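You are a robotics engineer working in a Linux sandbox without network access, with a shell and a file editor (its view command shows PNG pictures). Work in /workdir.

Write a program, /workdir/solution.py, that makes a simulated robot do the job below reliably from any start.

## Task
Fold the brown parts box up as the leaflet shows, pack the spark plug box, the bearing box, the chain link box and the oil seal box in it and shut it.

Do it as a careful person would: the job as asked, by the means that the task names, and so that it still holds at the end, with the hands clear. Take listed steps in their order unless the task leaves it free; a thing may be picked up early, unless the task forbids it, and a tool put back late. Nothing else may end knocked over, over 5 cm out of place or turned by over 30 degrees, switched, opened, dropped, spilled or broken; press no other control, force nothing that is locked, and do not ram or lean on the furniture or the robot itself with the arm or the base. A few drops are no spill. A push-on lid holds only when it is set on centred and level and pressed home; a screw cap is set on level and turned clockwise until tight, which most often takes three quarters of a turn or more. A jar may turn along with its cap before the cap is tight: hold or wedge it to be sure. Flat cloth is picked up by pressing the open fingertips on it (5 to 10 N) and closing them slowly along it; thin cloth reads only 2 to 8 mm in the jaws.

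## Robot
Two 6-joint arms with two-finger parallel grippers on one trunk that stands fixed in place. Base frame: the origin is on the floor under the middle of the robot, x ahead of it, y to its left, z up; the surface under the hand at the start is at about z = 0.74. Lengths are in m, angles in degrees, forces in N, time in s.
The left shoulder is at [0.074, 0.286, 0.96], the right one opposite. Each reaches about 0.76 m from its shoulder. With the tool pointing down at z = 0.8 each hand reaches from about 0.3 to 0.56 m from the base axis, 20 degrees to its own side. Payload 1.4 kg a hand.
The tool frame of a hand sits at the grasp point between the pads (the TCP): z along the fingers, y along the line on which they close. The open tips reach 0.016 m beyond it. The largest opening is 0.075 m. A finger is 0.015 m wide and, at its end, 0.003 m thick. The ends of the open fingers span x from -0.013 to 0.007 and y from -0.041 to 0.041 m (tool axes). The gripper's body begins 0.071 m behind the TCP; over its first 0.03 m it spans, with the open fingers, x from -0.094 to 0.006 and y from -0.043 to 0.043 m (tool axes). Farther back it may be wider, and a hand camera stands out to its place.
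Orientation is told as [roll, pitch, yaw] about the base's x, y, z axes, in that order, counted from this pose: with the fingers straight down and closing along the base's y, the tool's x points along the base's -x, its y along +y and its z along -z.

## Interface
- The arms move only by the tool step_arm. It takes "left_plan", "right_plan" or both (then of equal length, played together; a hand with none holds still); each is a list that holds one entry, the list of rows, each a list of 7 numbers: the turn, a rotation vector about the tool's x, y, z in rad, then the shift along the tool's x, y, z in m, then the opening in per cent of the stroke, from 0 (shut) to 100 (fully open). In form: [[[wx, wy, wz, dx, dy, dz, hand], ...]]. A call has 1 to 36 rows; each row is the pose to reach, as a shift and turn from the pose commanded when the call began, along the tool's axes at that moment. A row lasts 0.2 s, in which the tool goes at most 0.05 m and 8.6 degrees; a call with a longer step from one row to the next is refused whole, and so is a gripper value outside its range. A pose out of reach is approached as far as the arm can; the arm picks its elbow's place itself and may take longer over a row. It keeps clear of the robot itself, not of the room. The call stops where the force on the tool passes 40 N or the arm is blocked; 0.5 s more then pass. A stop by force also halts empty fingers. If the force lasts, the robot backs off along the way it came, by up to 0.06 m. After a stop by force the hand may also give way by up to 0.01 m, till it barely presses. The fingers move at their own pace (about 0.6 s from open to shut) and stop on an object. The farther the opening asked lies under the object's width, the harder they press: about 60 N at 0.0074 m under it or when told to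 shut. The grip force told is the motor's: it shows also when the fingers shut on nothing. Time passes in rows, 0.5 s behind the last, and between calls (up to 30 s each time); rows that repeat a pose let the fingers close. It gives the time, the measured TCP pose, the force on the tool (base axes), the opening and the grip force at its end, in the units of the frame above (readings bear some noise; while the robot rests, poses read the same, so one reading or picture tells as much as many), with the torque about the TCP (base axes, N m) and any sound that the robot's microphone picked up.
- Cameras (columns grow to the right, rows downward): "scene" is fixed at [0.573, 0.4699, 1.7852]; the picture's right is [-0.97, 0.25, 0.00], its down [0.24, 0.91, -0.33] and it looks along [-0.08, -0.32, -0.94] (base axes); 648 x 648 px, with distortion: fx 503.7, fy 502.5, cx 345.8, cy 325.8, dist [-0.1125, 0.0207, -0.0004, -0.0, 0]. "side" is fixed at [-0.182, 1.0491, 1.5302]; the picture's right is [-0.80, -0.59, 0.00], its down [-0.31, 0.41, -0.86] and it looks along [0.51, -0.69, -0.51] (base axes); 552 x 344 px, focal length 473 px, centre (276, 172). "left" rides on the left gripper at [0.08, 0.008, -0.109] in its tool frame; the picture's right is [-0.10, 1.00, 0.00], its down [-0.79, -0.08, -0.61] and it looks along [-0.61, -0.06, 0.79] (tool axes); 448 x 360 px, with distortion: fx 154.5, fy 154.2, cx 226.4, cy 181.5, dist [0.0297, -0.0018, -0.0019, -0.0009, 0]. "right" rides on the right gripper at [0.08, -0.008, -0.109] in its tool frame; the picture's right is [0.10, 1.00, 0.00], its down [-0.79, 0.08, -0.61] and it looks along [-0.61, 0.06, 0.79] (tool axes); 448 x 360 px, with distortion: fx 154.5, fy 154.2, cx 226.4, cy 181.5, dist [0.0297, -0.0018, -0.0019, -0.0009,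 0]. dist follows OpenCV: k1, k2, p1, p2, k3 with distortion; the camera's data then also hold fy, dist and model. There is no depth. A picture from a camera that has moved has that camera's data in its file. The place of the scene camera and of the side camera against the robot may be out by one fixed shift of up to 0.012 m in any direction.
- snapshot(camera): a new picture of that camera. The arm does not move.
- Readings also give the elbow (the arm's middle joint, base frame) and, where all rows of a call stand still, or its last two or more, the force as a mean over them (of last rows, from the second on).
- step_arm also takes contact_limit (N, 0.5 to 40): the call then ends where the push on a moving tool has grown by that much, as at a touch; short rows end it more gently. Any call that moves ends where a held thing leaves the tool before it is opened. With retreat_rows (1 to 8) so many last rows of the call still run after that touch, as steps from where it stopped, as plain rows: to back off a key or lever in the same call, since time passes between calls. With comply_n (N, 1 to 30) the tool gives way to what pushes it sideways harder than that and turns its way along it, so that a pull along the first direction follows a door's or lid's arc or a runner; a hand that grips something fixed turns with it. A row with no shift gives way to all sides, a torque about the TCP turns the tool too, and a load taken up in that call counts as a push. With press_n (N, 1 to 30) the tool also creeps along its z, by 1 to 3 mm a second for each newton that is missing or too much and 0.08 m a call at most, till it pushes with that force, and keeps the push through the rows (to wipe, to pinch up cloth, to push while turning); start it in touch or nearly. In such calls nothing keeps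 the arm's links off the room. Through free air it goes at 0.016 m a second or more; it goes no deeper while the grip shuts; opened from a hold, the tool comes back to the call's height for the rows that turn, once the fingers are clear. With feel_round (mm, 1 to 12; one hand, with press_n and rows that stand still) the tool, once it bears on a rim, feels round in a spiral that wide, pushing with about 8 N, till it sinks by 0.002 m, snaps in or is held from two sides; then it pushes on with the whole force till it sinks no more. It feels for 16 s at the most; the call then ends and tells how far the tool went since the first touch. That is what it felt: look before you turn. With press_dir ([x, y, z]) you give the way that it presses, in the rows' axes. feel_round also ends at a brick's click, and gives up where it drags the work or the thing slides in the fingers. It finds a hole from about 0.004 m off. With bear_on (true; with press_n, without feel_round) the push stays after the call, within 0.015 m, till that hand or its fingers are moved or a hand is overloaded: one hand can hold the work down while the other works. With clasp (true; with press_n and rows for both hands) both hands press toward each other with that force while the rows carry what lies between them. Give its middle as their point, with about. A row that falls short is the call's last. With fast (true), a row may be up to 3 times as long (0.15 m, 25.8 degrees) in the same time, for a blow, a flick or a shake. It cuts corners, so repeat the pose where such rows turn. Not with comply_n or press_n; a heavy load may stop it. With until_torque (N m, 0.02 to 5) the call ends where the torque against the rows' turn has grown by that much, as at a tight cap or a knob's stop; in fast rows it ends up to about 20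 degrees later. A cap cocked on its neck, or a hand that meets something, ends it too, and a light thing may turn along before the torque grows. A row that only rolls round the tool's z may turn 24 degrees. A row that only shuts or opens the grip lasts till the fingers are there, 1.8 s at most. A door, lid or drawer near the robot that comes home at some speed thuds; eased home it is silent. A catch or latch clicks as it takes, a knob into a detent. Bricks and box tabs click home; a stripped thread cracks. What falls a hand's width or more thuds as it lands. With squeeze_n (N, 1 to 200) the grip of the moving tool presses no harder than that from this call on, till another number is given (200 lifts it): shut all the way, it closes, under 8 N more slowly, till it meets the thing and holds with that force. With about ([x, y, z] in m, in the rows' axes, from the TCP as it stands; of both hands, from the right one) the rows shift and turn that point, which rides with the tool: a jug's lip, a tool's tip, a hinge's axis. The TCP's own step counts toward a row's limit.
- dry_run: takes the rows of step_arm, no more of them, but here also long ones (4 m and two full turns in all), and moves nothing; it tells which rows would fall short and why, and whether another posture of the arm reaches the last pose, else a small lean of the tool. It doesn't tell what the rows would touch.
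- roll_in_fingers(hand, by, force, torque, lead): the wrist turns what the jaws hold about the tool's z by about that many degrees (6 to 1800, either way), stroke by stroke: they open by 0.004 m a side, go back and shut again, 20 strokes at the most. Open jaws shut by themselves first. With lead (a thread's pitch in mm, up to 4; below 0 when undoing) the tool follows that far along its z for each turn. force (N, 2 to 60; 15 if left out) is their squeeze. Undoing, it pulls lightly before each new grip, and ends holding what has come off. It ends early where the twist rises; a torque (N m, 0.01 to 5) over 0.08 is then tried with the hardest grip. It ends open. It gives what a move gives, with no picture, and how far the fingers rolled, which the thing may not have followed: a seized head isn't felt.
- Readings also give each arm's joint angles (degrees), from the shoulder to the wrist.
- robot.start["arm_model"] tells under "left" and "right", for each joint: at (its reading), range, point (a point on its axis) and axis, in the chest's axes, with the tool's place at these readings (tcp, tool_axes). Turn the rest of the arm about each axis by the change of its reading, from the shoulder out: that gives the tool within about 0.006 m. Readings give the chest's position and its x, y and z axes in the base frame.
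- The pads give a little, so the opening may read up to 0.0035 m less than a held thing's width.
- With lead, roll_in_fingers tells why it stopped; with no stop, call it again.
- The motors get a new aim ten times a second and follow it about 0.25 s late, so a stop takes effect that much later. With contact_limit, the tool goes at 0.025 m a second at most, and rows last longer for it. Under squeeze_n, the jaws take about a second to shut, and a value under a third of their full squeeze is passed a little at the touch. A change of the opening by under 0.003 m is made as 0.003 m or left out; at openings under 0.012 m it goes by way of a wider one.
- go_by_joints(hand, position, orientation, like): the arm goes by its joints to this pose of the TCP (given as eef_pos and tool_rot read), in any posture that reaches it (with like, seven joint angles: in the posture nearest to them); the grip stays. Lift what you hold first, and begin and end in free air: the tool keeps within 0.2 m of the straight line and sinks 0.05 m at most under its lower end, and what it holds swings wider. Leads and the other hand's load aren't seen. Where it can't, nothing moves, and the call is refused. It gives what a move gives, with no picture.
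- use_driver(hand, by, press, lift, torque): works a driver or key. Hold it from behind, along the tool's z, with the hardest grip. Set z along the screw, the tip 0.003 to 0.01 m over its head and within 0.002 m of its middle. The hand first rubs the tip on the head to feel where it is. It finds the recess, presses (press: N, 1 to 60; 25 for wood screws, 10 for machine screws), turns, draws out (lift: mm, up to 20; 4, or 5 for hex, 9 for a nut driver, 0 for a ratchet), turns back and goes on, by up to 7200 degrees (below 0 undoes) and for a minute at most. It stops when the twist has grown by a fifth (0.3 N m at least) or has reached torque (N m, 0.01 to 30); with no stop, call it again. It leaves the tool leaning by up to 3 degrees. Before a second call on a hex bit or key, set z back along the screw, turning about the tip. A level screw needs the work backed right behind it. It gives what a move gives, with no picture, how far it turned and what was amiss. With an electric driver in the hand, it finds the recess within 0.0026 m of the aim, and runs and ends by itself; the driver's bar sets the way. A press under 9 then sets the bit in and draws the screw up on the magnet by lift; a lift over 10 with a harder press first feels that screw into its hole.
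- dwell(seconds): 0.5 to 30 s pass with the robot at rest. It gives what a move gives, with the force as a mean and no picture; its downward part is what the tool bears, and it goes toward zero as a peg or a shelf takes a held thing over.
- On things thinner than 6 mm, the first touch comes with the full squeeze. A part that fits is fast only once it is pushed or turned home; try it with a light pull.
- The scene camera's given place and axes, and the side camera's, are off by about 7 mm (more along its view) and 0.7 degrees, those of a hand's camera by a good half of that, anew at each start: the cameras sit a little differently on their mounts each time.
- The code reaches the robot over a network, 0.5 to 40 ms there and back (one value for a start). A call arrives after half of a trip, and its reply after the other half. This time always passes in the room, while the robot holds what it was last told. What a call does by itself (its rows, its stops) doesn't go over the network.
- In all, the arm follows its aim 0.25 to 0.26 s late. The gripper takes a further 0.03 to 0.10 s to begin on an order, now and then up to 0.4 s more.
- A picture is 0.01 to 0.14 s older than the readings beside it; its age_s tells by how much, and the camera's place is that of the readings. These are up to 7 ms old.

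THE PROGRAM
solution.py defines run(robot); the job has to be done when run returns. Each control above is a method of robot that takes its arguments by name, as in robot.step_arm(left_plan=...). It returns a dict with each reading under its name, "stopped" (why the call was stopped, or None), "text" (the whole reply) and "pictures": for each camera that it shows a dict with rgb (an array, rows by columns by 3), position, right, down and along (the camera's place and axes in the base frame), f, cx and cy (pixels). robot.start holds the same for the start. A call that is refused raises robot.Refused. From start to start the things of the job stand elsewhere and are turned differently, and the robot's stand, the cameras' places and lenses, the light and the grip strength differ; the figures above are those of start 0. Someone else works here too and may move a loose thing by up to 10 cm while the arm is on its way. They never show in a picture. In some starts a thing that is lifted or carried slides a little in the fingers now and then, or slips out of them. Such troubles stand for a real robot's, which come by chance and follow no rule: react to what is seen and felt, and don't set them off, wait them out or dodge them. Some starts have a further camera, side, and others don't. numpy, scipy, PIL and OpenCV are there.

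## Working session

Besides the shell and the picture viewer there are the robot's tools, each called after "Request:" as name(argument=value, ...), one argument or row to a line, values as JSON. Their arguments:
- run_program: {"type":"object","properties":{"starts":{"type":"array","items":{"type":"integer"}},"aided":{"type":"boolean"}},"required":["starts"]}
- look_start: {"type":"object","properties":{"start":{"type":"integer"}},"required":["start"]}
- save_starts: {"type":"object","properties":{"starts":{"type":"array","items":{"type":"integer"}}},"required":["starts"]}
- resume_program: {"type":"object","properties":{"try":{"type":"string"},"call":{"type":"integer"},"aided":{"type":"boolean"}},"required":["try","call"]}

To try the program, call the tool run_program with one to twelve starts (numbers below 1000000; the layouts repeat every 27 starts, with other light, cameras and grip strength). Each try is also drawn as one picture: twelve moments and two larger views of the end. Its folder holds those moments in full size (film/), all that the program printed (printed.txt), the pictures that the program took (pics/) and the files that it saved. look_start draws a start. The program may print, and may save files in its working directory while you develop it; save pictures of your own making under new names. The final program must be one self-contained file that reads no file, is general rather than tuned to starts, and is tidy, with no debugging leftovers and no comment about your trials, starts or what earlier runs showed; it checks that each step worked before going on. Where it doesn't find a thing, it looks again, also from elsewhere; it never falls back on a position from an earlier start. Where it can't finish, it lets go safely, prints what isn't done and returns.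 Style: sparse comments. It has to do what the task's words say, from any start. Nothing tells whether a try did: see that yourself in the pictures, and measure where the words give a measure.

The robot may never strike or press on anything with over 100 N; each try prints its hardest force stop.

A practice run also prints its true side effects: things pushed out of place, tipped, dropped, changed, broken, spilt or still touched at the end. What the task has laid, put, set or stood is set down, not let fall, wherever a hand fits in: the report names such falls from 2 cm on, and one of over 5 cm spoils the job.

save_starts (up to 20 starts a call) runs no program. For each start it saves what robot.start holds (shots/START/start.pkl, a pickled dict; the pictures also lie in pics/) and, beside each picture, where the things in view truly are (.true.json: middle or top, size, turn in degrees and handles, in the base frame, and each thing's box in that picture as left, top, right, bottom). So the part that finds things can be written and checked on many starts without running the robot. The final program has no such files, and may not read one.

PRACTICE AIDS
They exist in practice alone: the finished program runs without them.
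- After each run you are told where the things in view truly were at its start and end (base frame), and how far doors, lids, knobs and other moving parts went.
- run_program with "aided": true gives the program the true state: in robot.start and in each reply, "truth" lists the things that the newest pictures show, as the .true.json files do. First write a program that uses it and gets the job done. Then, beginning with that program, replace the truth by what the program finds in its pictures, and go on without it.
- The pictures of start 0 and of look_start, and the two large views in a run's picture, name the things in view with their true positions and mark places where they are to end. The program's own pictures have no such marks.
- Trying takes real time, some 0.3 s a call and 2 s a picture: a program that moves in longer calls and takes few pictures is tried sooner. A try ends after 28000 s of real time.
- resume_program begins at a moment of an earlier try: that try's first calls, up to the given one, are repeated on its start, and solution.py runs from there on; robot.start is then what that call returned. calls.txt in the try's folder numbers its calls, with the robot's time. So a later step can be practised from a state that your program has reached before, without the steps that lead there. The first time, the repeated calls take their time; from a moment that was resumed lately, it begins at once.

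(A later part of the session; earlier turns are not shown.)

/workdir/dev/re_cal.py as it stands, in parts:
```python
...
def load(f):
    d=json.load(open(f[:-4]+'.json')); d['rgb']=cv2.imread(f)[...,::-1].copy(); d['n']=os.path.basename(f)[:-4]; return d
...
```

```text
truly, at the start (base frame, m): brown parts box middle [0.439, 0.12, 0.741], turned -65.0 degrees; spark plug box middle [0.32, -0.149, 0.76], turned -72.0 degrees; brown parts box inside top [0.44, 0.121, 0.743], turned -65.0 degrees; bearing box middle [0.347, -0.23, 0.758], turned -72.0 degrees; chain link box middle [0.43, -0.113, 0.758], turned -72.0 degrees; oil seal box middle [0.457, -0.193, 0.757], turned -72.0 degrees; brown parts box inner wall middle [0.299, 0.054, 0.741], turned to -0.0 degrees (shut 90.0, open 0.0); brown parts box wall top middle [0.324, 0.066, 0.741], turned to -0.0 degrees (shut 90.0, open 0.0); brown parts box front wall middle [0.351, 0.079, 0.741], turned to -0.0 degrees (shut 90.0, open 0.0); brown parts box left front ear middle [0.299, 0.189, 0.741], turned to -0.0 degrees (shut 90.0, open 0.0); brown parts box right front ear middle [0.402, -0.032, 0.741], turned to -0.0 degrees (shut 90.0, open 0.0); order board middle [0.389, -0.174, 0.744], turned -72.0 degrees; brown parts box left side middle [0.387, 0.231, 0.741], turned to 0.0 degrees (shut 90.0, open 0.0); brown parts box right side middle [0.49, 0.009, 0.741], turned to 0.0 degrees (shut 90.0, open 0.0); brown parts box back wall middle [0.527, 0.161, 0.741], turned to -0.0 degrees (shut 90.0, open 0.0); brown parts box left back ear middle [0.475, 0.271, 0.741], turned to 0.0 degrees (shut 90.0, open 0.0)
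truly, at the end (base frame, m): brown parts box middle [0.334, 0.025, 0.741], turned -72.0 degrees; brown parts box inside top [0.335, 0.025, 0.743], turned -72.0 degrees; chain link box middle [0.377, 0.023, 0.752], turned 17.0 degrees; order board middle [0.389, -0.174, 0.744], turned -72.0 degrees; brown parts box left side middle [0.304, 0.116, 0.767], turned to 90.0 degrees (shut 90.0, open 0.0); brown parts box left lid wing middle [0.31, 0.113, 0.77], turned to 93.2 degrees (shut 90.0, open 0.0); brown parts box left back ear middle [0.378, 0.11, 0.767], turned to 89.5 degrees (shut 90.0, open 0.0); brown parts box right front ear middle [0.289, -0.06, 0.766], turned to 89.6 degrees (shut 90.0, open 0.0); brown parts box left front ear middle [0.248, 0.067, 0.767], turned to 89.6 degrees (shut 90.0, open 0.0); brown parts box right side middle [0.364, -0.066, 0.767], turned to 91.5 degrees (shut 90.0, open 0.0); brown parts box right lid wing middle [0.367, -0.06, 0.77], turned to 94.6 degrees (shut 90.0, open 0.0); brown parts box wall top middle [0.269, 0.003, 0.793], turned to 88.7 degrees (shut 90.0, open 0.0); brown parts box lid middle [0.34, 0.027, 0.789], turned to 94.9 degrees (shut 90.0, open 0.0); brown parts box front wall middle [0.265, 0.002, 0.767], turned to 89.4 degrees (shut 90.0, open 0.0); brown parts box inner wall middle [0.272, 0.004, 0.768], turned to 90.4 degrees (shut 90.0, open 0.0); brown parts box lid flap middle [0.277, 0.006, 0.765], turned to 84.9 degrees (shut 90.0, open 0.0)
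truly, parts that move: brown parts box inner wall turns from 90 (shut) to 0 (open) degrees: -0 at the start, -0 to 110 on the way, 90.4 at the end; brown parts box wall top turns from 90 (shut) to 0 (open) degrees: -0 at the start, -0 to 98.1 on the way, 88.7 at the end; brown parts box front wall turns from 90 (shut) to 0 (open) degrees: -0 at the start, -0 to 90.5 on the way, 89.4 at the end; brown parts box left front ear turns from 90 (shut) to 0 (open) degrees: -0 at the start, -78.9 to 154.6 on the way, 89.6 at the end; brown parts box right front ear turns from 90 (shut) to 0 (open) degrees: -0 at the start, -76.1 to 156.6 on the way, 89.6 at the end; brown parts box left side turns from 90 (shut) to 0 (open) degrees: 0 at the start, 0 to 161.2 on the way, 90 at the end; brown parts box right side turns from 90 (shut) to 0 (open) degrees: 0 at the start, 0 to 160.4 on the way, 91.5 at the end; brown parts box back wall turns from 90 (shut) to 0 (open) degrees: -0 at the start, -1.1 to 90.5 on the way, 87.7 at the end

start 188: the program ran to its end; ended at 1007 s after 552 calls; force stops 0; side effects: none; picture: runs/122_start188/film.png
truly, at the start (base frame, m): brown parts box middle [0.444, 0.197, 0.741], turned -102.0 degrees; spark plug box middle [0.507, -0.187, 0.76], turned 25.0 degrees; brown parts box inside top [0.446, 0.197, 0.743], turned -102.0 degrees; bearing box middle [0.584, -0.151, 0.758], turned 25.0 degrees; chain link box middle [0.459, -0.081, 0.758], turned 25.0 degrees; oil seal box middle [0.536, -0.046, 0.757], turned 25.0 degrees; brown parts box wall top middle [0.321, 0.224, 0.741], turned to -0.0 degrees (shut 90.0, open 0.0); brown parts box right front ear middle [0.323, 0.099, 0.741], turned to -0.0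 degrees (shut 90.0, open 0.0); brown parts box inner wall middle [0.293, 0.23, 0.741], turned to -0.0 degrees (shut 90.0, open 0.0); brown parts box front wall middle [0.349, 0.218, 0.741], turned to -0.0 degrees (shut 90.0, open 0.0); brown parts box right side middle [0.418, 0.078, 0.741], turned to 0.0 degrees (shut 90.0, open 0.0); order board middle [0.524, -0.115, 0.744], turned 25.0 degrees; brown parts box left front ear middle [0.375, 0.337, 0.741], turned to -0.0 degrees (shut 90.0, open 0.0); brown parts box left side middle [0.47, 0.317, 0.741], turned to 0.0 degrees (shut 90.0, open 0.0); brown parts box right back ear middle [0.513, 0.058, 0.741], turned to 0.0 degrees (shut 90.0, open 0.0); brown parts box back wall middle [0.539, 0.177, 0.741], turned to -0.0 degrees (shut 90.0, open 0.0)
truly, at the end (base frame, m): brown parts box middle [0.341, 0.097, 0.741], turned -79.0 degrees; brown parts box inside top [0.342, 0.098, 0.743], turned -79.0 degrees; bearing box middle [0.354, 0.151, 0.752], turned 102.0 degrees; chain link box middle [0.382, 0.094, 0.752], turned -171.0 degrees; oil seal box middle [0.331, 0.047, 0.751], turned 11.0 degrees; brown parts box left side middle [0.322, 0.192, 0.767], turned to 90.6 degrees (shut 90.0, open 0.0); brown parts box left lid wing middle [0.328, 0.187, 0.77], turned to 94.6 degrees (shut 90.0, open 0.0); brown parts box left front ear middle [0.261, 0.15, 0.767], turned to 89.6 degrees (shut 90.0, open 0.0); brown parts box left back ear middle [0.395, 0.177, 0.767], turned to 89.8 degrees (shut 90.0, open 0.0); brown parts box wall top middle [0.274, 0.084, 0.792], turned to 92.5 degrees (shut 90.0, open 0.0); brown parts box lid middle [0.348, 0.099, 0.789], turned to 95.1 degrees (shut 90.0, open 0.0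); brown parts box inner wall middle [0.277, 0.085, 0.767], turned to 86.7 degrees (shut 90.0, open 0.0); brown parts box front wall middle [0.27, 0.084, 0.767], turned to 89.5 degrees (shut 90.0, open 0.0); brown parts box lid flap middle [0.282, 0.086, 0.765], turned to 84.6 degrees (shut 90.0, open 0.0); brown parts box back wall middle [0.412, 0.111, 0.767], turned to 87.7 degrees (shut 90.0, open 0.0); brown parts box right front ear middle [0.286, 0.019, 0.766], turned to 89.6 degrees (shut 90.0, open 0.0)
truly, parts that move: brown parts box wall top turns from 90 (shut) to 0 (open) degrees: -0 at the start, -0 to 97.9 on the way, 92.5 at the end; brown parts box right front ear turns from 90 (shut) to 0 (open) degrees: -0 at the start, -75.9 to 158.6 on the way, 89.6 at the end; brown parts box inner wall turns from 90 (shut) to 0 (open) degrees: -0 at the start, -0 to 109.6 on the way, 86.7 at the end; brown parts box front wall turns from 90 (shut) to 0 (open) degrees: -0 at the start, -0 to 90.6 on the way, 89.5 at the end; brown parts box right side turns from 90 (shut) to 0 (open) degrees: 0 at the start, 0 to 160.3 on the way, 91.5 at the end; brown parts box left front ear turns from 90 (shut) to 0 (open) degrees: -0 at the start, -78 to 156.4 on the way, 89.6 at the end; brown parts box left side turns from 90 (shut) to 0 (open) degrees: 0 at the start, 0 to 160.9 on the way, 90.6 at the end; brown parts box right back ear turns from 90 (shut) to 0 (open) degrees: 0 at the start, -75.9 to 166 on the way, 90.2 at the end
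pack the bearing box: the small box has slipped out

start 189: the program ran to its end; ended at 790 s after 467 calls; force stops 0; side effects: none; picture: runs/122_start189/film.png
truly, at the start (base frame, m): brown parts box middle [0.434, 0.036, 0.741], turned -108.0 degrees; spark plug box middle [0.468, -0.346, 0.76], turned 53.0 degrees; brown parts box inside top [0.436, 0.035, 0.743], turned -108.0 degrees; bearing box middle [0.519, -0.279, 0.758], turned 53.0 degrees; chain link box middle [0.375, -0.276, 0.758], turned 53.0 degrees; oil seal box middle [0.427, -0.209, 0.757], turned 53.0 degrees; brown parts box inner wall middle [0.287, 0.083, 0.741], turned to -0.0 degrees (shut 90.0, open 0.0); brown parts box wall top middle [0.314, 0.074, 0.741], turned to -0.0 degrees (shut 90.0, open 0.0); brown parts box front wall middle [0.341, 0.066, 0.741], turned to -0.0 degrees (shut 90.0, open 0.0); brown parts box right front ear middle [0.304, -0.051, 0.741], turned to -0.0 degrees (shut 90.0, open 0.0); brown parts box left front ear middle [0.378, 0.182, 0.741], turned to -0.0 degrees (shut 90.0, open 0.0); order board middle [0.449, -0.276, 0.744], turned 53.0 degrees; brown parts box right side middle [0.397, -0.08, 0.741], turned to 0.0 degrees (shut 90.0, open 0.0); brown parts box left side middle [0.471, 0.152, 0.741], turned to 0.0 degrees (shut 90.0, open 0.0); brown parts box right back ear middle [0.489, -0.11, 0.741], turned to 0.0 degrees (shut 90.0, open 0.0); brown parts box back wall middle [0.527, 0.006, 0.741], turned to -0.0 degrees (shut 90.0, open 0.0)
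truly, at the end (base frame, m): brown parts box middle [0.373, 0.01, 0.741], turned -83.0 degrees; spark plug box middle [0.34, 0.033, 0.754], turned -173.0 degrees; brown parts box inside top [0.375, 0.01, 0.743], turned -83.0 degrees; chain link box middle [0.416, -0.004, 0.752], turned -173.0 degrees; order board middle [0.449, -0.276, 0.744], turned 53.0 degrees; brown parts box left side middle [0.361, 0.106, 0.767], turned to 89.7 degrees (shut 90.0, open 0.0); brown parts box left lid wing middle [0.366, 0.101, 0.77], turned to 93.9 degrees (shut 90.0, open 0.0); brown parts box left front ear middle [0.297, 0.068, 0.767], turned to 89.6 degrees (shut 90.0, open 0.0); brown parts box right front ear middle [0.314, -0.065, 0.766], turned to 89.6 degrees (shut 90.0, open 0.0); brown parts box right side middle [0.385, -0.085, 0.767], turned to 91.5 degrees (shut 90.0, open 0.0); brown parts box right lid wing middle [0.39, -0.079, 0.77], turned to 94.5 degrees (shut 90.0, open 0.0); brown parts box left back ear middle [0.432, 0.086, 0.767], turned to 89.5 degrees (shut 90.0, open 0.0); brown parts box wall top middle [0.305, 0.001, 0.793], turned to 88.8 degrees (shut 90.0, open 0.0); brown parts box front wall middle [0.302, 0.001, 0.767], turned to 89.4 degrees (shut 90.0, open 0.0); brown parts box lid middle [0.38, 0.011, 0.789], turned to 94.9 degrees (shut 90.0, open 0.0); brown parts box inner wall middle [0.309, 0.002, 0.768], turned to 90.4 degrees (shut 90.0, open 0.0)
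truly, parts that move: brown parts box inner wall turns from 90 (shut) to 0 (open) degrees: -0 at the start, -0 to 109 on the way, 90.4 at the end; brown parts box wall top turns from 90 (shut) to 0 (open) degrees: -0 at the start, -0 to 98.1 on the way, 88.8 at the end; brown parts box front wall turns from 90 (shut) to 0 (open) degrees: -0 at the start, -0 to 90.6 on the way, 89.4 at the end; brown parts box right front ear turns from 90 (shut) to 0 (open) degrees: -0 at the start, -78.3 to 159.1 on the way, 89.6 at the end; brown parts box left front ear turns from 90 (shut) to 0 (open) degrees: -0 at the start, -77.6 to 156.4 on the way, 89.6 at the end; brown parts box right side turns from 90 (shut) to 0 (open) degrees: 0 at the start, 0 to 161 on the way, 91.5 at the end; brown parts box left side turns from 90 (shut) to 0 (open) degrees: 0 at the start, 0 to 160.8 on the way, 89.7 at the end; brown parts box right back ear turns from 90 (shut) to 0 (open) degrees: 0 at the start, -78.3 to 156.3 on the way, 89.5 at the end

start 190: the program ran to its end; ended at 788 s after 466 calls; force stops 0; side effects: none; picture: runs/122_start190/film.png
truly, at the start (base frame, m): brown parts box middle [0.382, 0.021, 0.741], turned -78.0 degrees; spark plug box middle [0.407, -0.291, 0.76], turned -31.0 degrees; brown parts box inside top [0.383, 0.021, 0.743], turned -78.0 degrees; bearing box middle [0.48, -0.334, 0.758], turned -31.0 degrees; chain link box middle [0.466, -0.191, 0.758], turned -31.0 degrees; oil seal box middle [0.539, -0.235, 0.757], turned -31.0 degrees; brown parts box wall top middle [0.258, -0.005, 0.741], turned to -0.0 degrees (shut 90.0, open 0.0); brown parts box front wall middle [0.286, 0.001, 0.741], turned to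 -0.0 degrees (shut 90.0, open 0.0); brown parts box inner wall middle [0.231, -0.011, 0.741], turned to -0.0 degrees (shut 90.0, open 0.0); brown parts box left front ear middle [0.261, 0.12, 0.741], turned to -0.0 degrees (shut 90.0, open 0.0); brown parts box right front ear middle [0.312, -0.119, 0.741], turned to -0.0 degrees (shut 90.0, open 0.0); brown parts box left side middle [0.356, 0.141, 0.741], turned to 0.0 degrees (shut 90.0, open 0.0); brown parts box right side middle [0.407, -0.098, 0.741], turned to 0.0 degrees (shut 90.0, open 0.0); order board middle [0.475, -0.264, 0.744], turned -31.0 degrees; brown parts box back wall middle [0.477, 0.042, 0.741], turned to -0.0 degrees (shut 90.0, open 0.0); brown parts box left back ear middle [0.451, 0.161, 0.741], turned to 0.0 degrees (shut 90.0, open 0.0)
truly, at the end (base frame, m): brown parts box middle [0.358, -0.008, 0.741], turned -75.0 degrees; spark plug box middle [0.321, 0.018, 0.754], turned 17.0 degrees; brown parts box inside top [0.36, -0.008, 0.743], turned -75.0 degrees; chain link box middle [0.401, -0.006, 0.752], turned 16.0 degrees; oil seal box middle [0.355, -0.057, 0.751], turned 17.0 degrees; brown parts box right front ear middle [0.31, -0.09, 0.766], turned to 89.6 degrees (shut 90.0, open 0.0); order board middle [0.475, -0.265, 0.744], turned -31.0 degrees; brown parts box left side middle [0.332, 0.085, 0.767], turned to 90.1 degrees (shut 90.0, open 0.0); brown parts box right side middle [0.384, -0.1, 0.767], turned to 91.5 degrees (shut 90.0, open 0.0); brown parts box left lid wing middle [0.339, 0.081, 0.77], turned to 94.1 degrees (shut 90.0, open 0.0); brown parts box right lid wing middle [0.387, -0.094, 0.77], turned to 94.5 degrees (shut 90.0, open 0.0); brown parts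 box wall top middle [0.292, -0.026, 0.792], turned to 91.1 degrees (shut 90.0, open 0.0); brown parts box left front ear middle [0.274, 0.038, 0.767], turned to 89.6 degrees (shut 90.0, open 0.0); brown parts box front wall middle [0.289, -0.027, 0.767], turned to 89.4 degrees (shut 90.0, open 0.0); brown parts box inner wall middle [0.296, -0.025, 0.767], turned to 88.1 degrees (shut 90.0, open 0.0); brown parts box left back ear middle [0.406, 0.076, 0.767], turned to 89.5 degrees (shut 90.0, open 0.0)
truly, parts that move: brown parts box wall top turns from 90 (shut) to 0 (open) degrees: -0 at the start, -0 to 97.9 on the way, 91.1 at the end; brown parts box front wall turns from 90 (shut) to 0 (open) degrees: -0 at the start, -0 to 90.6 on the way, 89.4 at the end; brown parts box inner wall turns from 90 (shut) to 0 (open) degrees: -0 at the start, -0 to 110 on the way, 88.1 at the end; brown parts box left front ear turns from 90 (shut) to 0 (open) degrees: -0 at the start, -78 to 156.9 on the way, 89.6 at the end; brown parts box right front ear turns from 90 (shut) to 0 (open) degrees: -0 at the start, -76.6 to 157 on the way, 89.6 at the end; brown parts box left side turns from 90 (shut) to 0 (open) degrees: 0 at the start, 0 to 160.9 on the way, 90.1 at the end; brown parts box right side turns from 90 (shut) to 0 (open) degrees: 0 at the start, 0 to 160.5 on the way, 91.5 at the end; brown parts box back wall turns from 90 (shut) to 0 (open) degrees: -0 at the start, -1.1 to 90.5 on the way, 87.7 at the end

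start 191: the program ran to its end; ended at 848 s after 525 calls; force stops 0; side effects: none; picture: runs/122_start191/film.png
truly, at the start (base frame, m): brown parts box middle [0.522, 0.152, 0.741], turned 30.0 degrees; spark plug box middle [0.427, -0.219, 0.76], turned -25.0 degrees; brown parts box inside top [0.521, 0.153, 0.743], turned 30.0 degrees; bearing box middle [0.504, -0.255, 0.758], turned -25.0 degrees; chain link box middle [0.477, -0.114, 0.758], turned -25.0 degrees; oil seal box middle [0.554, -0.15, 0.757], turned -25.0 degrees; order board middle [0.493, -0.185, 0.744], turned -25.0 degrees; brown parts box left back ear middle [0.367, 0.174, 0.741], turned to 0.0 degrees (shut 90.0, open 0.0); brown parts box left side middle [0.416, 0.09, 0.741], turned to 0.0 degrees (shut 90.0, open 0.0); brown parts box left lid wing middle [0.329, 0.262, 0.741], turned to 0.0 degrees (shut 90.0, open 0.0); brown parts box left front ear middle [0.465, 0.006, 0.741], turned to -0.0 degrees (shut 90.0, open 0.0); brown parts box back wall middle [0.473, 0.236, 0.741], turned to -0.0 degrees (shut 90.0, open 0.0); brown parts box lid middle [0.426, 0.315, 0.741], turned to 0.0 degrees (shut 90.0, open 0.0); brown parts box front wall middle [0.57, 0.068, 0.741], turned to -0.0 degrees (shut 90.0, open 0.0); brown parts box inner wall middle [0.599, 0.018, 0.741], turned to -0.0 degrees (shut 90.0, open 0.0); brown parts box lid flap middle [0.382, 0.391, 0.741], turned to 0.0 degrees (shut 90.0, open 0.0)
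truly, at the end (base frame, m): brown parts box middle [0.351, 0.076, 0.741], turned -84.0 degrees; spark plug box middle [0.317, 0.105, 0.754], turned 5.0 degrees; brown parts box inside top [0.352, 0.076, 0.743], turned -84.0 degrees; bearing box middle [0.369, 0.125, 0.752], turned 96.0 degrees; chain link box middle [0.394, 0.066, 0.752], turned 6.0 degrees; oil seal box middle [0.338, 0.022, 0.751], turned 6.0 degrees; brown parts box left side middle [0.341, 0.172, 0.767], turned to 90.5 degrees (shut 90.0, open 0.0); brown parts box left lid wing middle [0.346, 0.167, 0.77], turned to 94.1 degrees (shut 90.0, open 0.0); brown parts box left front ear middle [0.276, 0.136, 0.767], turned to 89.6 degrees (shut 90.0, open 0.0); brown parts box wall top middle [0.282, 0.069, 0.793], turned to 89.4 degrees (shut 90.0, open 0.0); brown parts box left back ear middle [0.412, 0.15, 0.767], turned to 89.5 degrees (shut 90.0, open 0.0); brown parts box front wall middle [0.279, 0.069, 0.767], turned to 89.4 degrees (shut 90.0, open 0.0); brown parts box inner wall middle [0.286, 0.069, 0.767], turned to 89.8 degrees (shut 90.0, open 0.0); brown parts box lid middle [0.358, 0.077, 0.789], turned to 95.1 degrees (shut 90.0, open 0.0); brown parts box lid flap middle [0.291, 0.07, 0.765], turned to 84.6 degrees (shut 90.0, open 0.0); order board middle [0.493, -0.185, 0.744], turned -25.0 degrees
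truly, parts that move: brown parts box left back ear turns from 90 (shut) to 0 (open) degrees: 0 at the start, -78.5 to 155.9 on the way, 89.5 at the end; brown parts box left side turns from 90 (shut) to 0 (open) degrees: 0 at the start, 0 to 161.1 on the way, 90.5 at the end; brown parts box left lid wing turns from 90 (shut) to 0 (open) degrees: 0 at the start, 0 to 172 on the way, 94.1 at the end; brown parts box left front ear turns from 90 (shut) to 0 (open) degrees: -0 at the start, -78.6 to 154.3 on the way, 89.6 at the end; brown parts box back wall turns from 90 (shut) to 0 (open) degrees: -0 at the start, -1.1 to 90.5 on the way, 87.7 at the end; brown parts box lid turns from 90 (shut) to 0 (open) degrees: 0 at the start, -4.3 to 95.1 on the way, 95.1 at the end; brown parts box front wall turns from 90 (shut) to 0 (open) degrees: -0 at the start, -0 to 90.6 on the way, 89.4 at the end; brown parts box inner wall turns from 90 (shut) to 0 (open) degrees: -0 at the start, -0 to 108.9 on the way, 89.8 at the end

start 192: the program ran to its end; ended at 817 s after 474 calls; force stops 0; side effects: none; picture: runs/122_start192/film.png
truly, at the start (base frame, m): brown parts box middle [0.398, 0.111, 0.741], turned -75.0 degrees; spark plug box middle [0.404, -0.151, 0.76], turned 172.0 degrees; brown parts box inside top [0.399, 0.112, 0.743], turned -75.0 degrees; bearing box middle [0.32, -0.139, 0.758], turned 172.0 degrees; chain link box middle [0.387, -0.266, 0.758], turned 172.0 degrees; oil seal box middle [0.303, -0.254, 0.757], turned 172.0 degrees; brown parts box inner wall middle [0.248, 0.071, 0.741], turned to -0.0 degrees (shut 90.0, open 0.0); brown parts box wall top middle [0.276, 0.078, 0.741], turned to -0.0 degrees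 (shut 90.0, open 0.0); brown parts box front wall middle [0.304, 0.086, 0.741], turned to -0.0 degrees (shut 90.0, open 0.0); brown parts box right front ear middle [0.335, -0.032, 0.741], turned to -0.0 degrees (shut 90.0, open 0.0); brown parts box right side middle [0.429, -0.007, 0.741], turned to 0.0 degrees (shut 90.0, open 0.0); brown parts box left front ear middle [0.272, 0.204, 0.741], turned to -0.0 degrees (shut 90.0, open 0.0); order board middle [0.351, -0.202, 0.744], turned 172.0 degrees; brown parts box left side middle [0.366, 0.229, 0.741], turned to 0.0 degrees (shut 90.0, open 0.0); brown parts box back wall middle [0.492, 0.136, 0.741], turned to -0.0 degrees (shut 90.0, open 0.0); brown parts box right back ear middle [0.523, 0.018, 0.741], turned to 0.0 degrees (shut 90.0, open 0.0)
truly, at the end (base frame, m): brown parts box middle [0.36, 0.064, 0.741], turned -79.0 degrees; spark plug box middle [0.325, 0.088, 0.754], turned -168.0 degrees; brown parts box inside top [0.362, 0.065, 0.743], turned -79.0 degrees; bearing box middle [0.37, 0.118, 0.752], turned -168.0 degrees; chain link box middle [0.402, 0.062, 0.752], turned -169.0 degrees; oil seal box middle [0.353, 0.012, 0.751], turned -169.0 degrees; order board middle [0.351, -0.202, 0.744], turned 172.0 degrees; brown parts box left side middle [0.341, 0.159, 0.767], turned to 90.0 degrees (shut 90.0, open 0.0); brown parts box left lid wing middle [0.347, 0.154, 0.77], turned to 94.2 degrees (shut 90.0, open 0.0); brown parts box left front ear middle [0.28, 0.117, 0.767], turned to 89.6 degrees (shut 90.0, open 0.0); brown parts box left back ear middle [0.414, 0.144, 0.767], turned to 89.5 degrees (shut 90.0, open 0.0); brown parts box wall top middle [0.293, 0.051, 0.793], turned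 to 88.8 degrees (shut 90.0, open 0.0); brown parts box lid middle [0.367, 0.066, 0.789], turned to 95.1 degrees (shut 90.0, open 0.0); brown parts box inner wall middle [0.296, 0.051, 0.768], turned to 90.4 degrees (shut 90.0, open 0.0); brown parts box front wall middle [0.289, 0.05, 0.767], turned to 89.4 degrees (shut 90.0, open 0.0); brown parts box lid flap middle [0.301, 0.052, 0.765], turned to 84.6 degrees (shut 90.0, open 0.0)
truly, parts that move: brown parts box inner wall turns from 90 (shut) to 0 (open) degrees: -0 at the start, -0 to 109.7 on the way, 90.4 at the end; brown parts box wall top turns from 90 (shut) to 0 (open) degrees: -0 at the start, -0 to 98.2 on the way, 88.8 at the end; brown parts box front wall turns from 90 (shut) to 0 (open) degrees: -0 at the start, -0 to 90.6 on the way, 89.4 at the end; brown parts box right front ear turns from 90 (shut) to 0 (open) degrees: -0 at the start, -76.7 to 158.1 on the way, 89.6 at the end; brown parts box right side turns from 90 (shut) to 0 (open) degrees: 0 at the start, 0 to 160.6 on the way, 91.5 at the end; brown parts box left front ear turns from 90 (shut) to 0 (open) degrees: -0 at the start, -78.9 to 158.2 on the way, 89.6 at the end; brown parts box left side turns from 90 (shut) to 0 (open) degrees: 0 at the start, 0 to 161.3 on the way, 90 at the end; brown parts box back wall turns from 90 (shut) to 0 (open) degrees: -0 at the start, -1.1 to 90.5 on the way, 87.7 at the end

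start 193: the program ran to its end; ended at 823 s after 467 calls; force stops 0; side effects: none; picture: runs/122_start193/film.png
truly, at the start (base frame, m): brown parts box middle [0.429, 0.095, 0.741], turned -72.0 degrees; spark plug box middle [0.447, -0.147, 0.76], turned -132.0 degrees; brown parts box inside top [0.431, 0.096, 0.743], turned -72.0 degrees; bearing box middle [0.389, -0.21, 0.758], turned -132.0 degrees; chain link box middle [0.532, -0.225, 0.758], turned -132.0 degrees; oil seal box middle [0.475, -0.288, 0.757], turned -132.0 degrees; brown parts box inner wall middle [0.282, 0.048, 0.741], turned to -0.0 degrees (shut 90.0, open 0.0); brown parts box wall top middle [0.309, 0.057, 0.741], turned to -0.0 degrees (shut 90.0, open 0.0); brown parts box front wall middle [0.336, 0.066, 0.741], turned to -0.0 degrees (shut 90.0, open 0.0); order board middle [0.459, -0.219, 0.744], turned -132.0 degrees; brown parts box right front ear middle [0.373, -0.051, 0.741], turned to -0.0 degrees (shut 90.0, open 0.0); brown parts box left front ear middle [0.299, 0.182, 0.741], turned to -0.0 degrees (shut 90.0, open 0.0); brown parts box right side middle [0.466, -0.021, 0.741], turned to 0.0 degrees (shut 90.0, open 0.0); brown parts box left side middle [0.392, 0.212, 0.741], turned to 0.0 degrees (shut 90.0, open 0.0); brown parts box back wall middle [0.522, 0.125, 0.741], turned to -0.0 degrees (shut 90.0, open 0.0); brown parts box right back ear middle [0.558, 0.008, 0.741], turned to 0.0 degrees (shut 90.0, open 0.0)
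truly, at the end (base frame, m): brown parts box middle [0.352, 0.038, 0.741], turned -85.0 degrees; spark plug box middle [0.318, 0.072, 0.754], turned 5.0 degrees; brown parts box inside top [0.354, 0.039, 0.743], turned -85.0 degrees; bearing box middle [0.367, 0.088, 0.752], turned -85.0 degrees; chain link box middle [0.392, 0.031, 0.752], turned 4.0 degrees; oil seal box middle [0.339, -0.011, 0.751], turned 6.0 degrees; brown parts box left side middle [0.344, 0.135, 0.767], turned to 89.8 degrees (shut 90.0, open 0.0); brown parts box left lid wing middle [0.35, 0.129, 0.77], turned to 93.9 degrees (shut 90.0, open 0.0); brown parts box left front ear middle [0.278, 0.1, 0.767], turned to 89.6 degrees (shut 90.0, open 0.0); order board middle [0.459, -0.219, 0.744], turned -132.0 degrees; brown parts box left back ear middle [0.415, 0.112, 0.767], turned to 89.5 degrees (shut 90.0, open 0.0); brown parts box wall top middle [0.284, 0.033, 0.792], turned to 91.6 degrees (shut 90.0, open 0.0); brown parts box front wall middle [0.28, 0.033, 0.767], turned to 89.4 degrees (shut 90.0, open 0.0); brown parts box inner wall middle [0.287, 0.033, 0.767], turned to 87.6 degrees (shut 90.0, open 0.0); brown parts box lid flap middle [0.292, 0.034, 0.765], turned to 84.6 degrees (shut 90.0, open 0.0); brown parts box right side middle [0.36, -0.057, 0.767], turned to 91.5 degrees (shut 90.0, open 0.0)
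truly, parts that move: brown parts box inner wall turns from 90 (shut) to 0 (open) degrees: -0 at the start, -0 to 110 on the way, 87.6 at the end; brown parts box wall top turns from 90 (shut) to 0 (open) degrees: -0 at the start, -0 to 98.2 on the way, 91.6 at the end; brown parts box front wall turns from 90 (shut) to 0 (open) degrees: -0 at the start, -0 to 90.6 on the way, 89.4 at the end; brown parts box right front ear turns from 90 (shut) to 0 (open) degrees: -0 at the start, -76.4 to 154.3 on the way, 89.6 at the end; brown parts box left front ear turns from 90 (shut) to 0 (open) degrees: -0 at the start, -78.9 to 157.5 on the way, 89.6 at the end; brown parts box right side turns from 90 (shut) to 0 (open) degrees: 0 at the start, 0 to 160.4 on the way, 91.5 at the end; brown parts box left side turns from 90 (shut) to 0 (open) degrees: 0 at the start, 0 to 161.5 on the way, 89.8 at the end; brown parts box back wall turns from 90 (shut) to 0 (open) degrees: -0 at the start, -1.1 to 90.5 on the way, 87.7 at the end
```

```bash
cd /workdir && cmp solution.py dev/final_122.py && echo same && python dev/ends.py 122 && ls -la /tmp/m.png && cat dev/ends.py
```

```text
same
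-rw-r--r-- 1 agent agent 3044252 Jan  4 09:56 /tmp/m.png
import sys,glob,cv2,json,numpy as np
run=sys.argv[1]; ims=[]
for d in sorted(glob.glob(f'/workdir/runs/{run}_*')):
    fs=sorted(glob.glob(d+'/pics/*_scene.png'))
    for f in (fs[-6],fs[-1]):
        j=json.load(open(f[:-3]+'json')) if glob.glob(f[:-3]+'json') else json.load(open(fs[0][:-3]+'json'))
        v=np.array([.42,.0,.76])-j['position']; z=v@j['along']
        u,w=int(j['cx']+j['f']*(v@j['right'])/z),int(j['cy']+j['f']*(v@j['down'])/z)
        i=cv2.imread(f); i=np.pad(i,((200,200),(200,200),(0,0)))[w+200-115:w+200+115,u+200-140:u+200+140]
        i=cv2.resize(i,None,fx=1.15,fy=1.15,interpolation=cv2.INTER_CUBIC)
        i=(255*(i/max(np.percentile(i,99),60)).clip(0,1)**.8).astype('u1')
        cv2.putText(i,d.split('start')[1],(5,18),0,.6,(0,255,255),2); ims.append(i)
ims+=[ims[0]*0]*(-len(ims)%6)
cv2.imwrite('/tmp/m.png',np.vstack([np.hstack(ims[i:i+6]) for i in range(0,len(ims),6)]))
```

View /tmp/m.png

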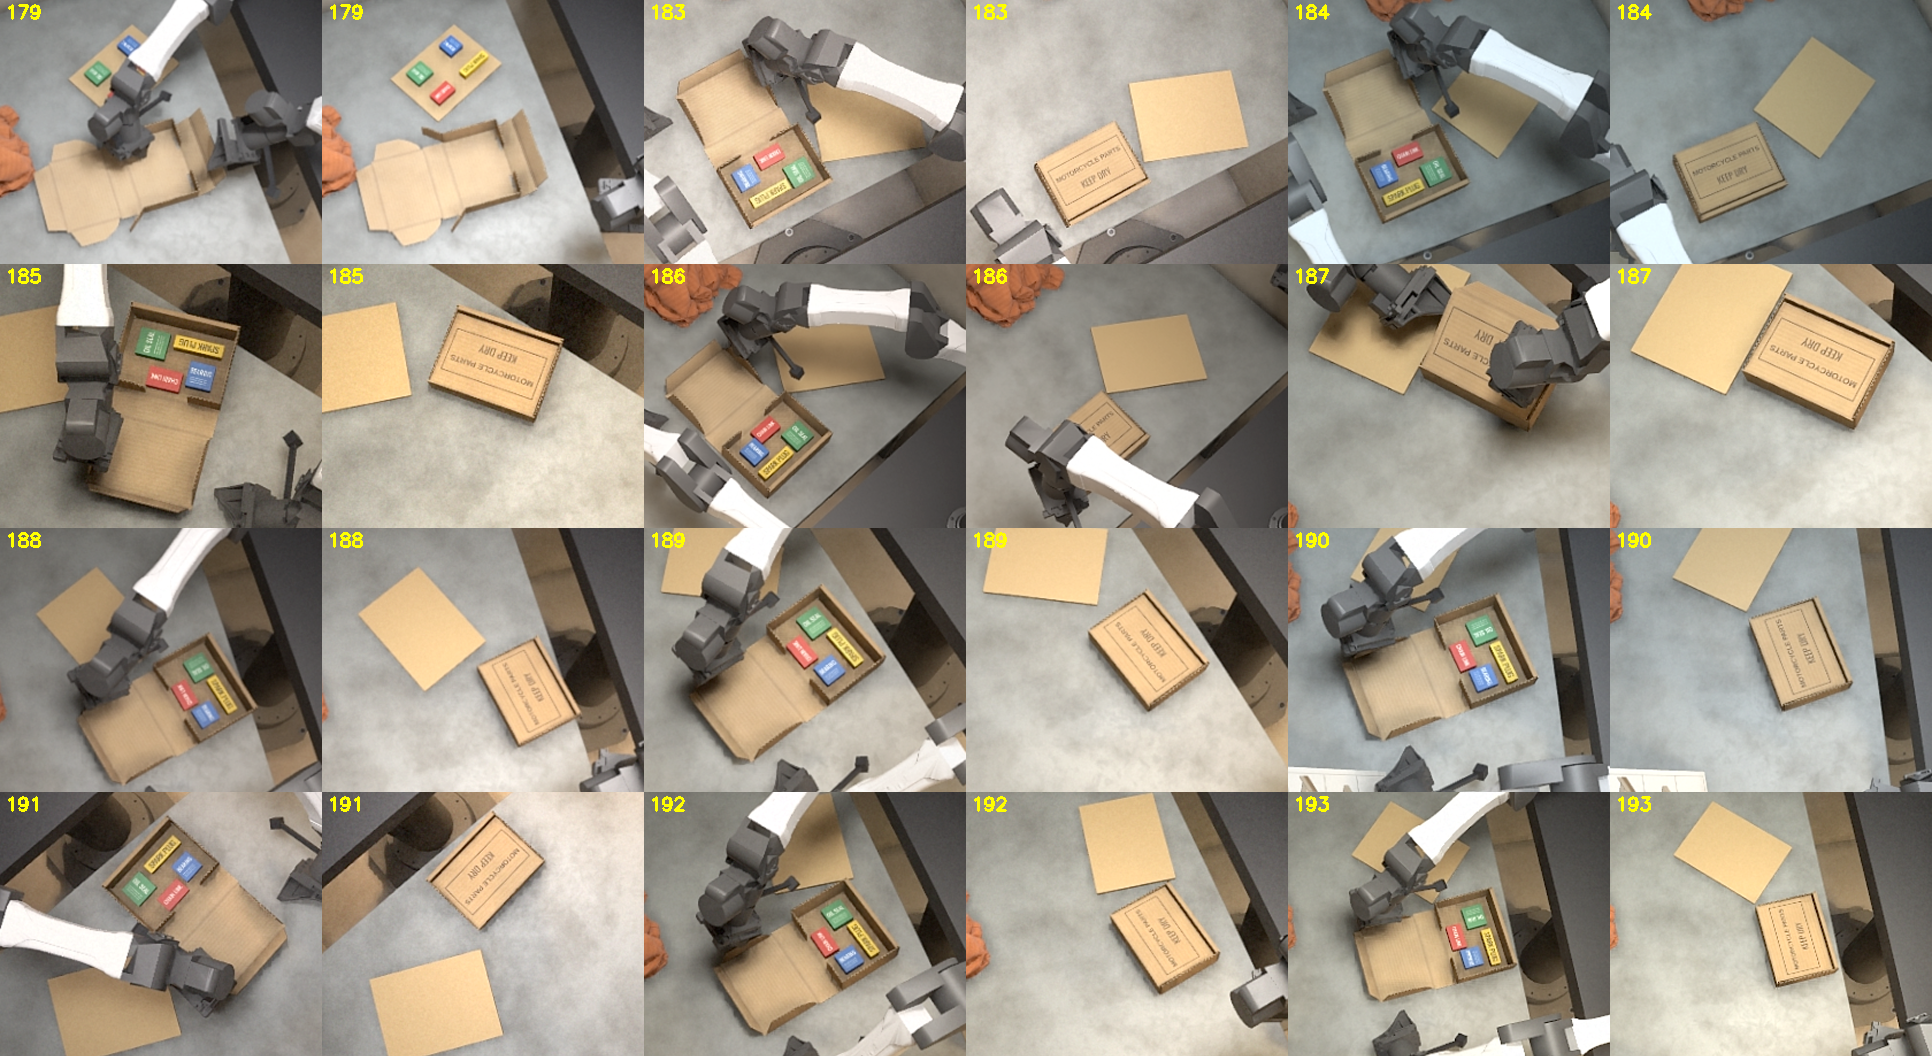

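```bash
cd /workdir && ls -d runs/122_* && ls runs/122_*start186 runs/122_*start186/film && ls runs/122_*start187/pics | grep scene | grep png | tail -20 && for s in 186 187 179; do echo == $s; cat runs/122_*start$s/printed.txt; done; tail -8 runs/122_*start186/calls.txt | cut -c1-300
```

```text
runs/122_start179
runs/122_start183
runs/122_start184
runs/122_start185
runs/122_start186
runs/122_start187
runs/122_start188
runs/122_start189
runs/122_start190
runs/122_start191
runs/122_start192
runs/122_start193
runs/122_start186:
calls.txt
film
film.png
pics
printed.txt
solution.py

runs/122_start186/film:
00_0s.png
01_87s.png
02_241s.png
03_330s.png
04_402s.png
05_476s.png
06_583s.png
07_637s.png
08_682s.png
09_731s.png
10_797s.png
11_890s.png
343_scene.png
356_scene.png
364_scene.png
370_scene.png
374_scene.png
385_scene.png
389_scene.png
398_scene.png
409_scene.png
413_scene.png
422_scene.png
435_scene.png
439_scene.png
448_scene.png
454_scene.png
459_scene.png
468_scene.png
472_scene.png
481_scene.png
491_scene.png
== 186
== 187
== 179
find the blank: the blank wasn't seen well, or has moved
lay the blank ready: the blank wasn't seen well, or has moved
lock the front wall: the arm stopped: stopped in row 2 (left hand): the force on the tool passed its limit at 42 N (the readings are from after the stop); the commanded pose is now the measured one
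lock the front wall: the box has moved
lock the front wall: the front wall's tabs haven't clicked home
lock the front wall: the arm stopped: stopped in row 5 (left hand): the force on the tool passed its limit at 60 N (the readings are from after the stop); the commanded pose is now the measured one
lock the front wall: the arm stopped: stopped in row 5 (left hand): the force on the tool passed its limit at 58 N (the readings are from after the stop); the commanded pose is now the measured one
Not done: lock the front wall; press the front wall home; fold the left back ear; fold the right back ear; raise the back wall; pack the bearing box; pack the spark plug box; pack the chain link box; pack the oil seal box; fold the left wing; fold the right wing; fold the flap; shut the lid
487 859.4 s snapshot
488 862.0 s step_arm
489 865.7 s step_arm
490 865.8 s snapshot
491 869.4 s step_arm
492 888.6 s step_arm
493 889.4 s step_arm
494 890.2 s step_arm
```

```bash
cd /workdir && python - <<'E'
import cv2,glob,json,numpy as np
ims=[]
fs=sorted(glob.glob('runs/122_start187/pics/*_scene.png'))
for f in fs[-20:-8:2]:
    j=json.load(open(f[:-3]+'json')) if glob.glob(f[:-3]+'json') else json.load(open(fs[0][:-3]+'json'))
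    v=np.array([.42,.0,.76])-j['position']; z=v@j['along']
    u,w=int(j['cx']+j['f']*(v@j['right'])/z),int(j['cy']+j['f']*(v@j['down'])/z)
    i=cv2.imread(f); i=np.pad(i,((200,200),(200,200),(0,0)))[w+200-115:w+200+115,u+200-140:u+200+140]
    i=cv2.resize(i,None,fx=1.6,fy=1.6,interpolation=cv2.INTER_CUBIC)
    cv2.putText(i,f.split('/')[-1],(5,18),0,.6,(0,255,255),2); ims.append(i)
cv2.imwrite('/tmp/m187.png',np.vstack([np.hstack(ims[:3]),np.hstack(ims[3:6])]))
E
```

```text
(no output)
```

View /tmp/m187.png

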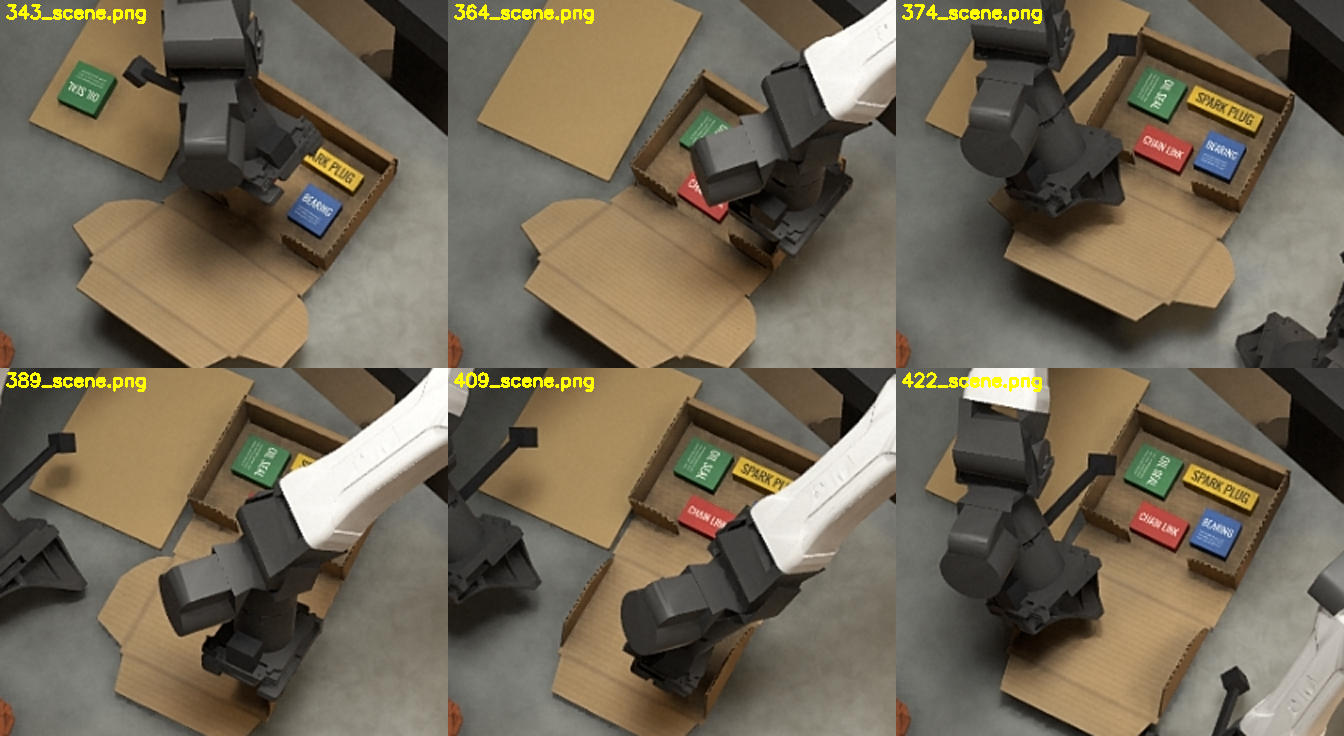

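View /workdir/runs/122_start186/film.png

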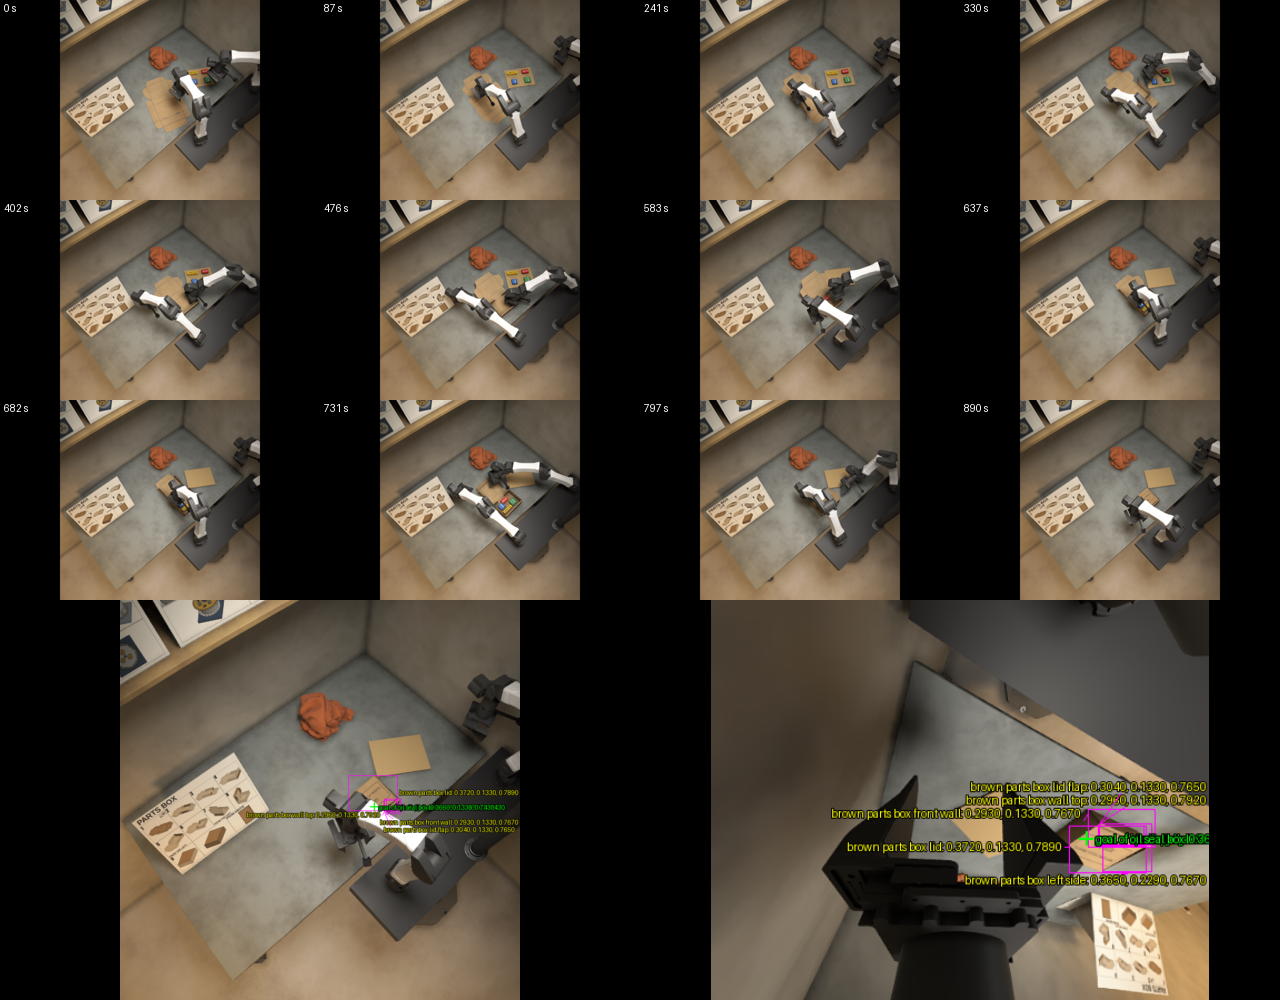

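```bash
cd /workdir && cmp solution.py runs/122_start193/solution.py && echo identical && wc -l solution.py && grep -nE "open\(|imwrite|imread|pickle|truth|np\.load|np\.save|DEBUG|TODO|sleep" solution.py; grep -nE "^(import|from) " solution.py; grep -n "print(" solution.py; grep -nE "#" solution.py | head -50; grep -niE "trial|earlier run|start [0-9]" solution.py; python -m pyflakes solution.py 2>&1 | head
```

```text
identical
1934 solution.py
6:import itertools
7:import re
8:from collections import Counter
9:from contextlib import suppress
11:import cv2
12:import numpy as np
13:from scipy.optimize import least_squares, minimize
14:from scipy.spatial.distance import cdist
15:from scipy.spatial.transform import Rotation
1925:                print(f"{name}: {trouble}")
1934:        print("Not done:", "; ".join(undone))
414:                # Card that slides out of the jaws stops both arms, and they take up their ways again.
1151:# The left hand leads, because the board with the small boxes is in the right one's way.
1218:                # The raised lid must not hang over the small boxes.
1407:        # A finger that meets no edge has slid over a flat side, or under one that was lifted before.
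1504:        # With the sides upright, the ears lie level under the front wall's top.
1696:        # In leaving, the outer finger leans the wing inward again, or it would land on the side wall.
1754:            # A lid that has been bent before would curl up if it were pushed near its end.
937:    def best(trials):
938:        return max(trials, key=lambda a: merits(pictures, B, turned(a)).sum() - min(1.5, abs(a - angles[name]) / 12))
python3.13: No module named pyflakes
```

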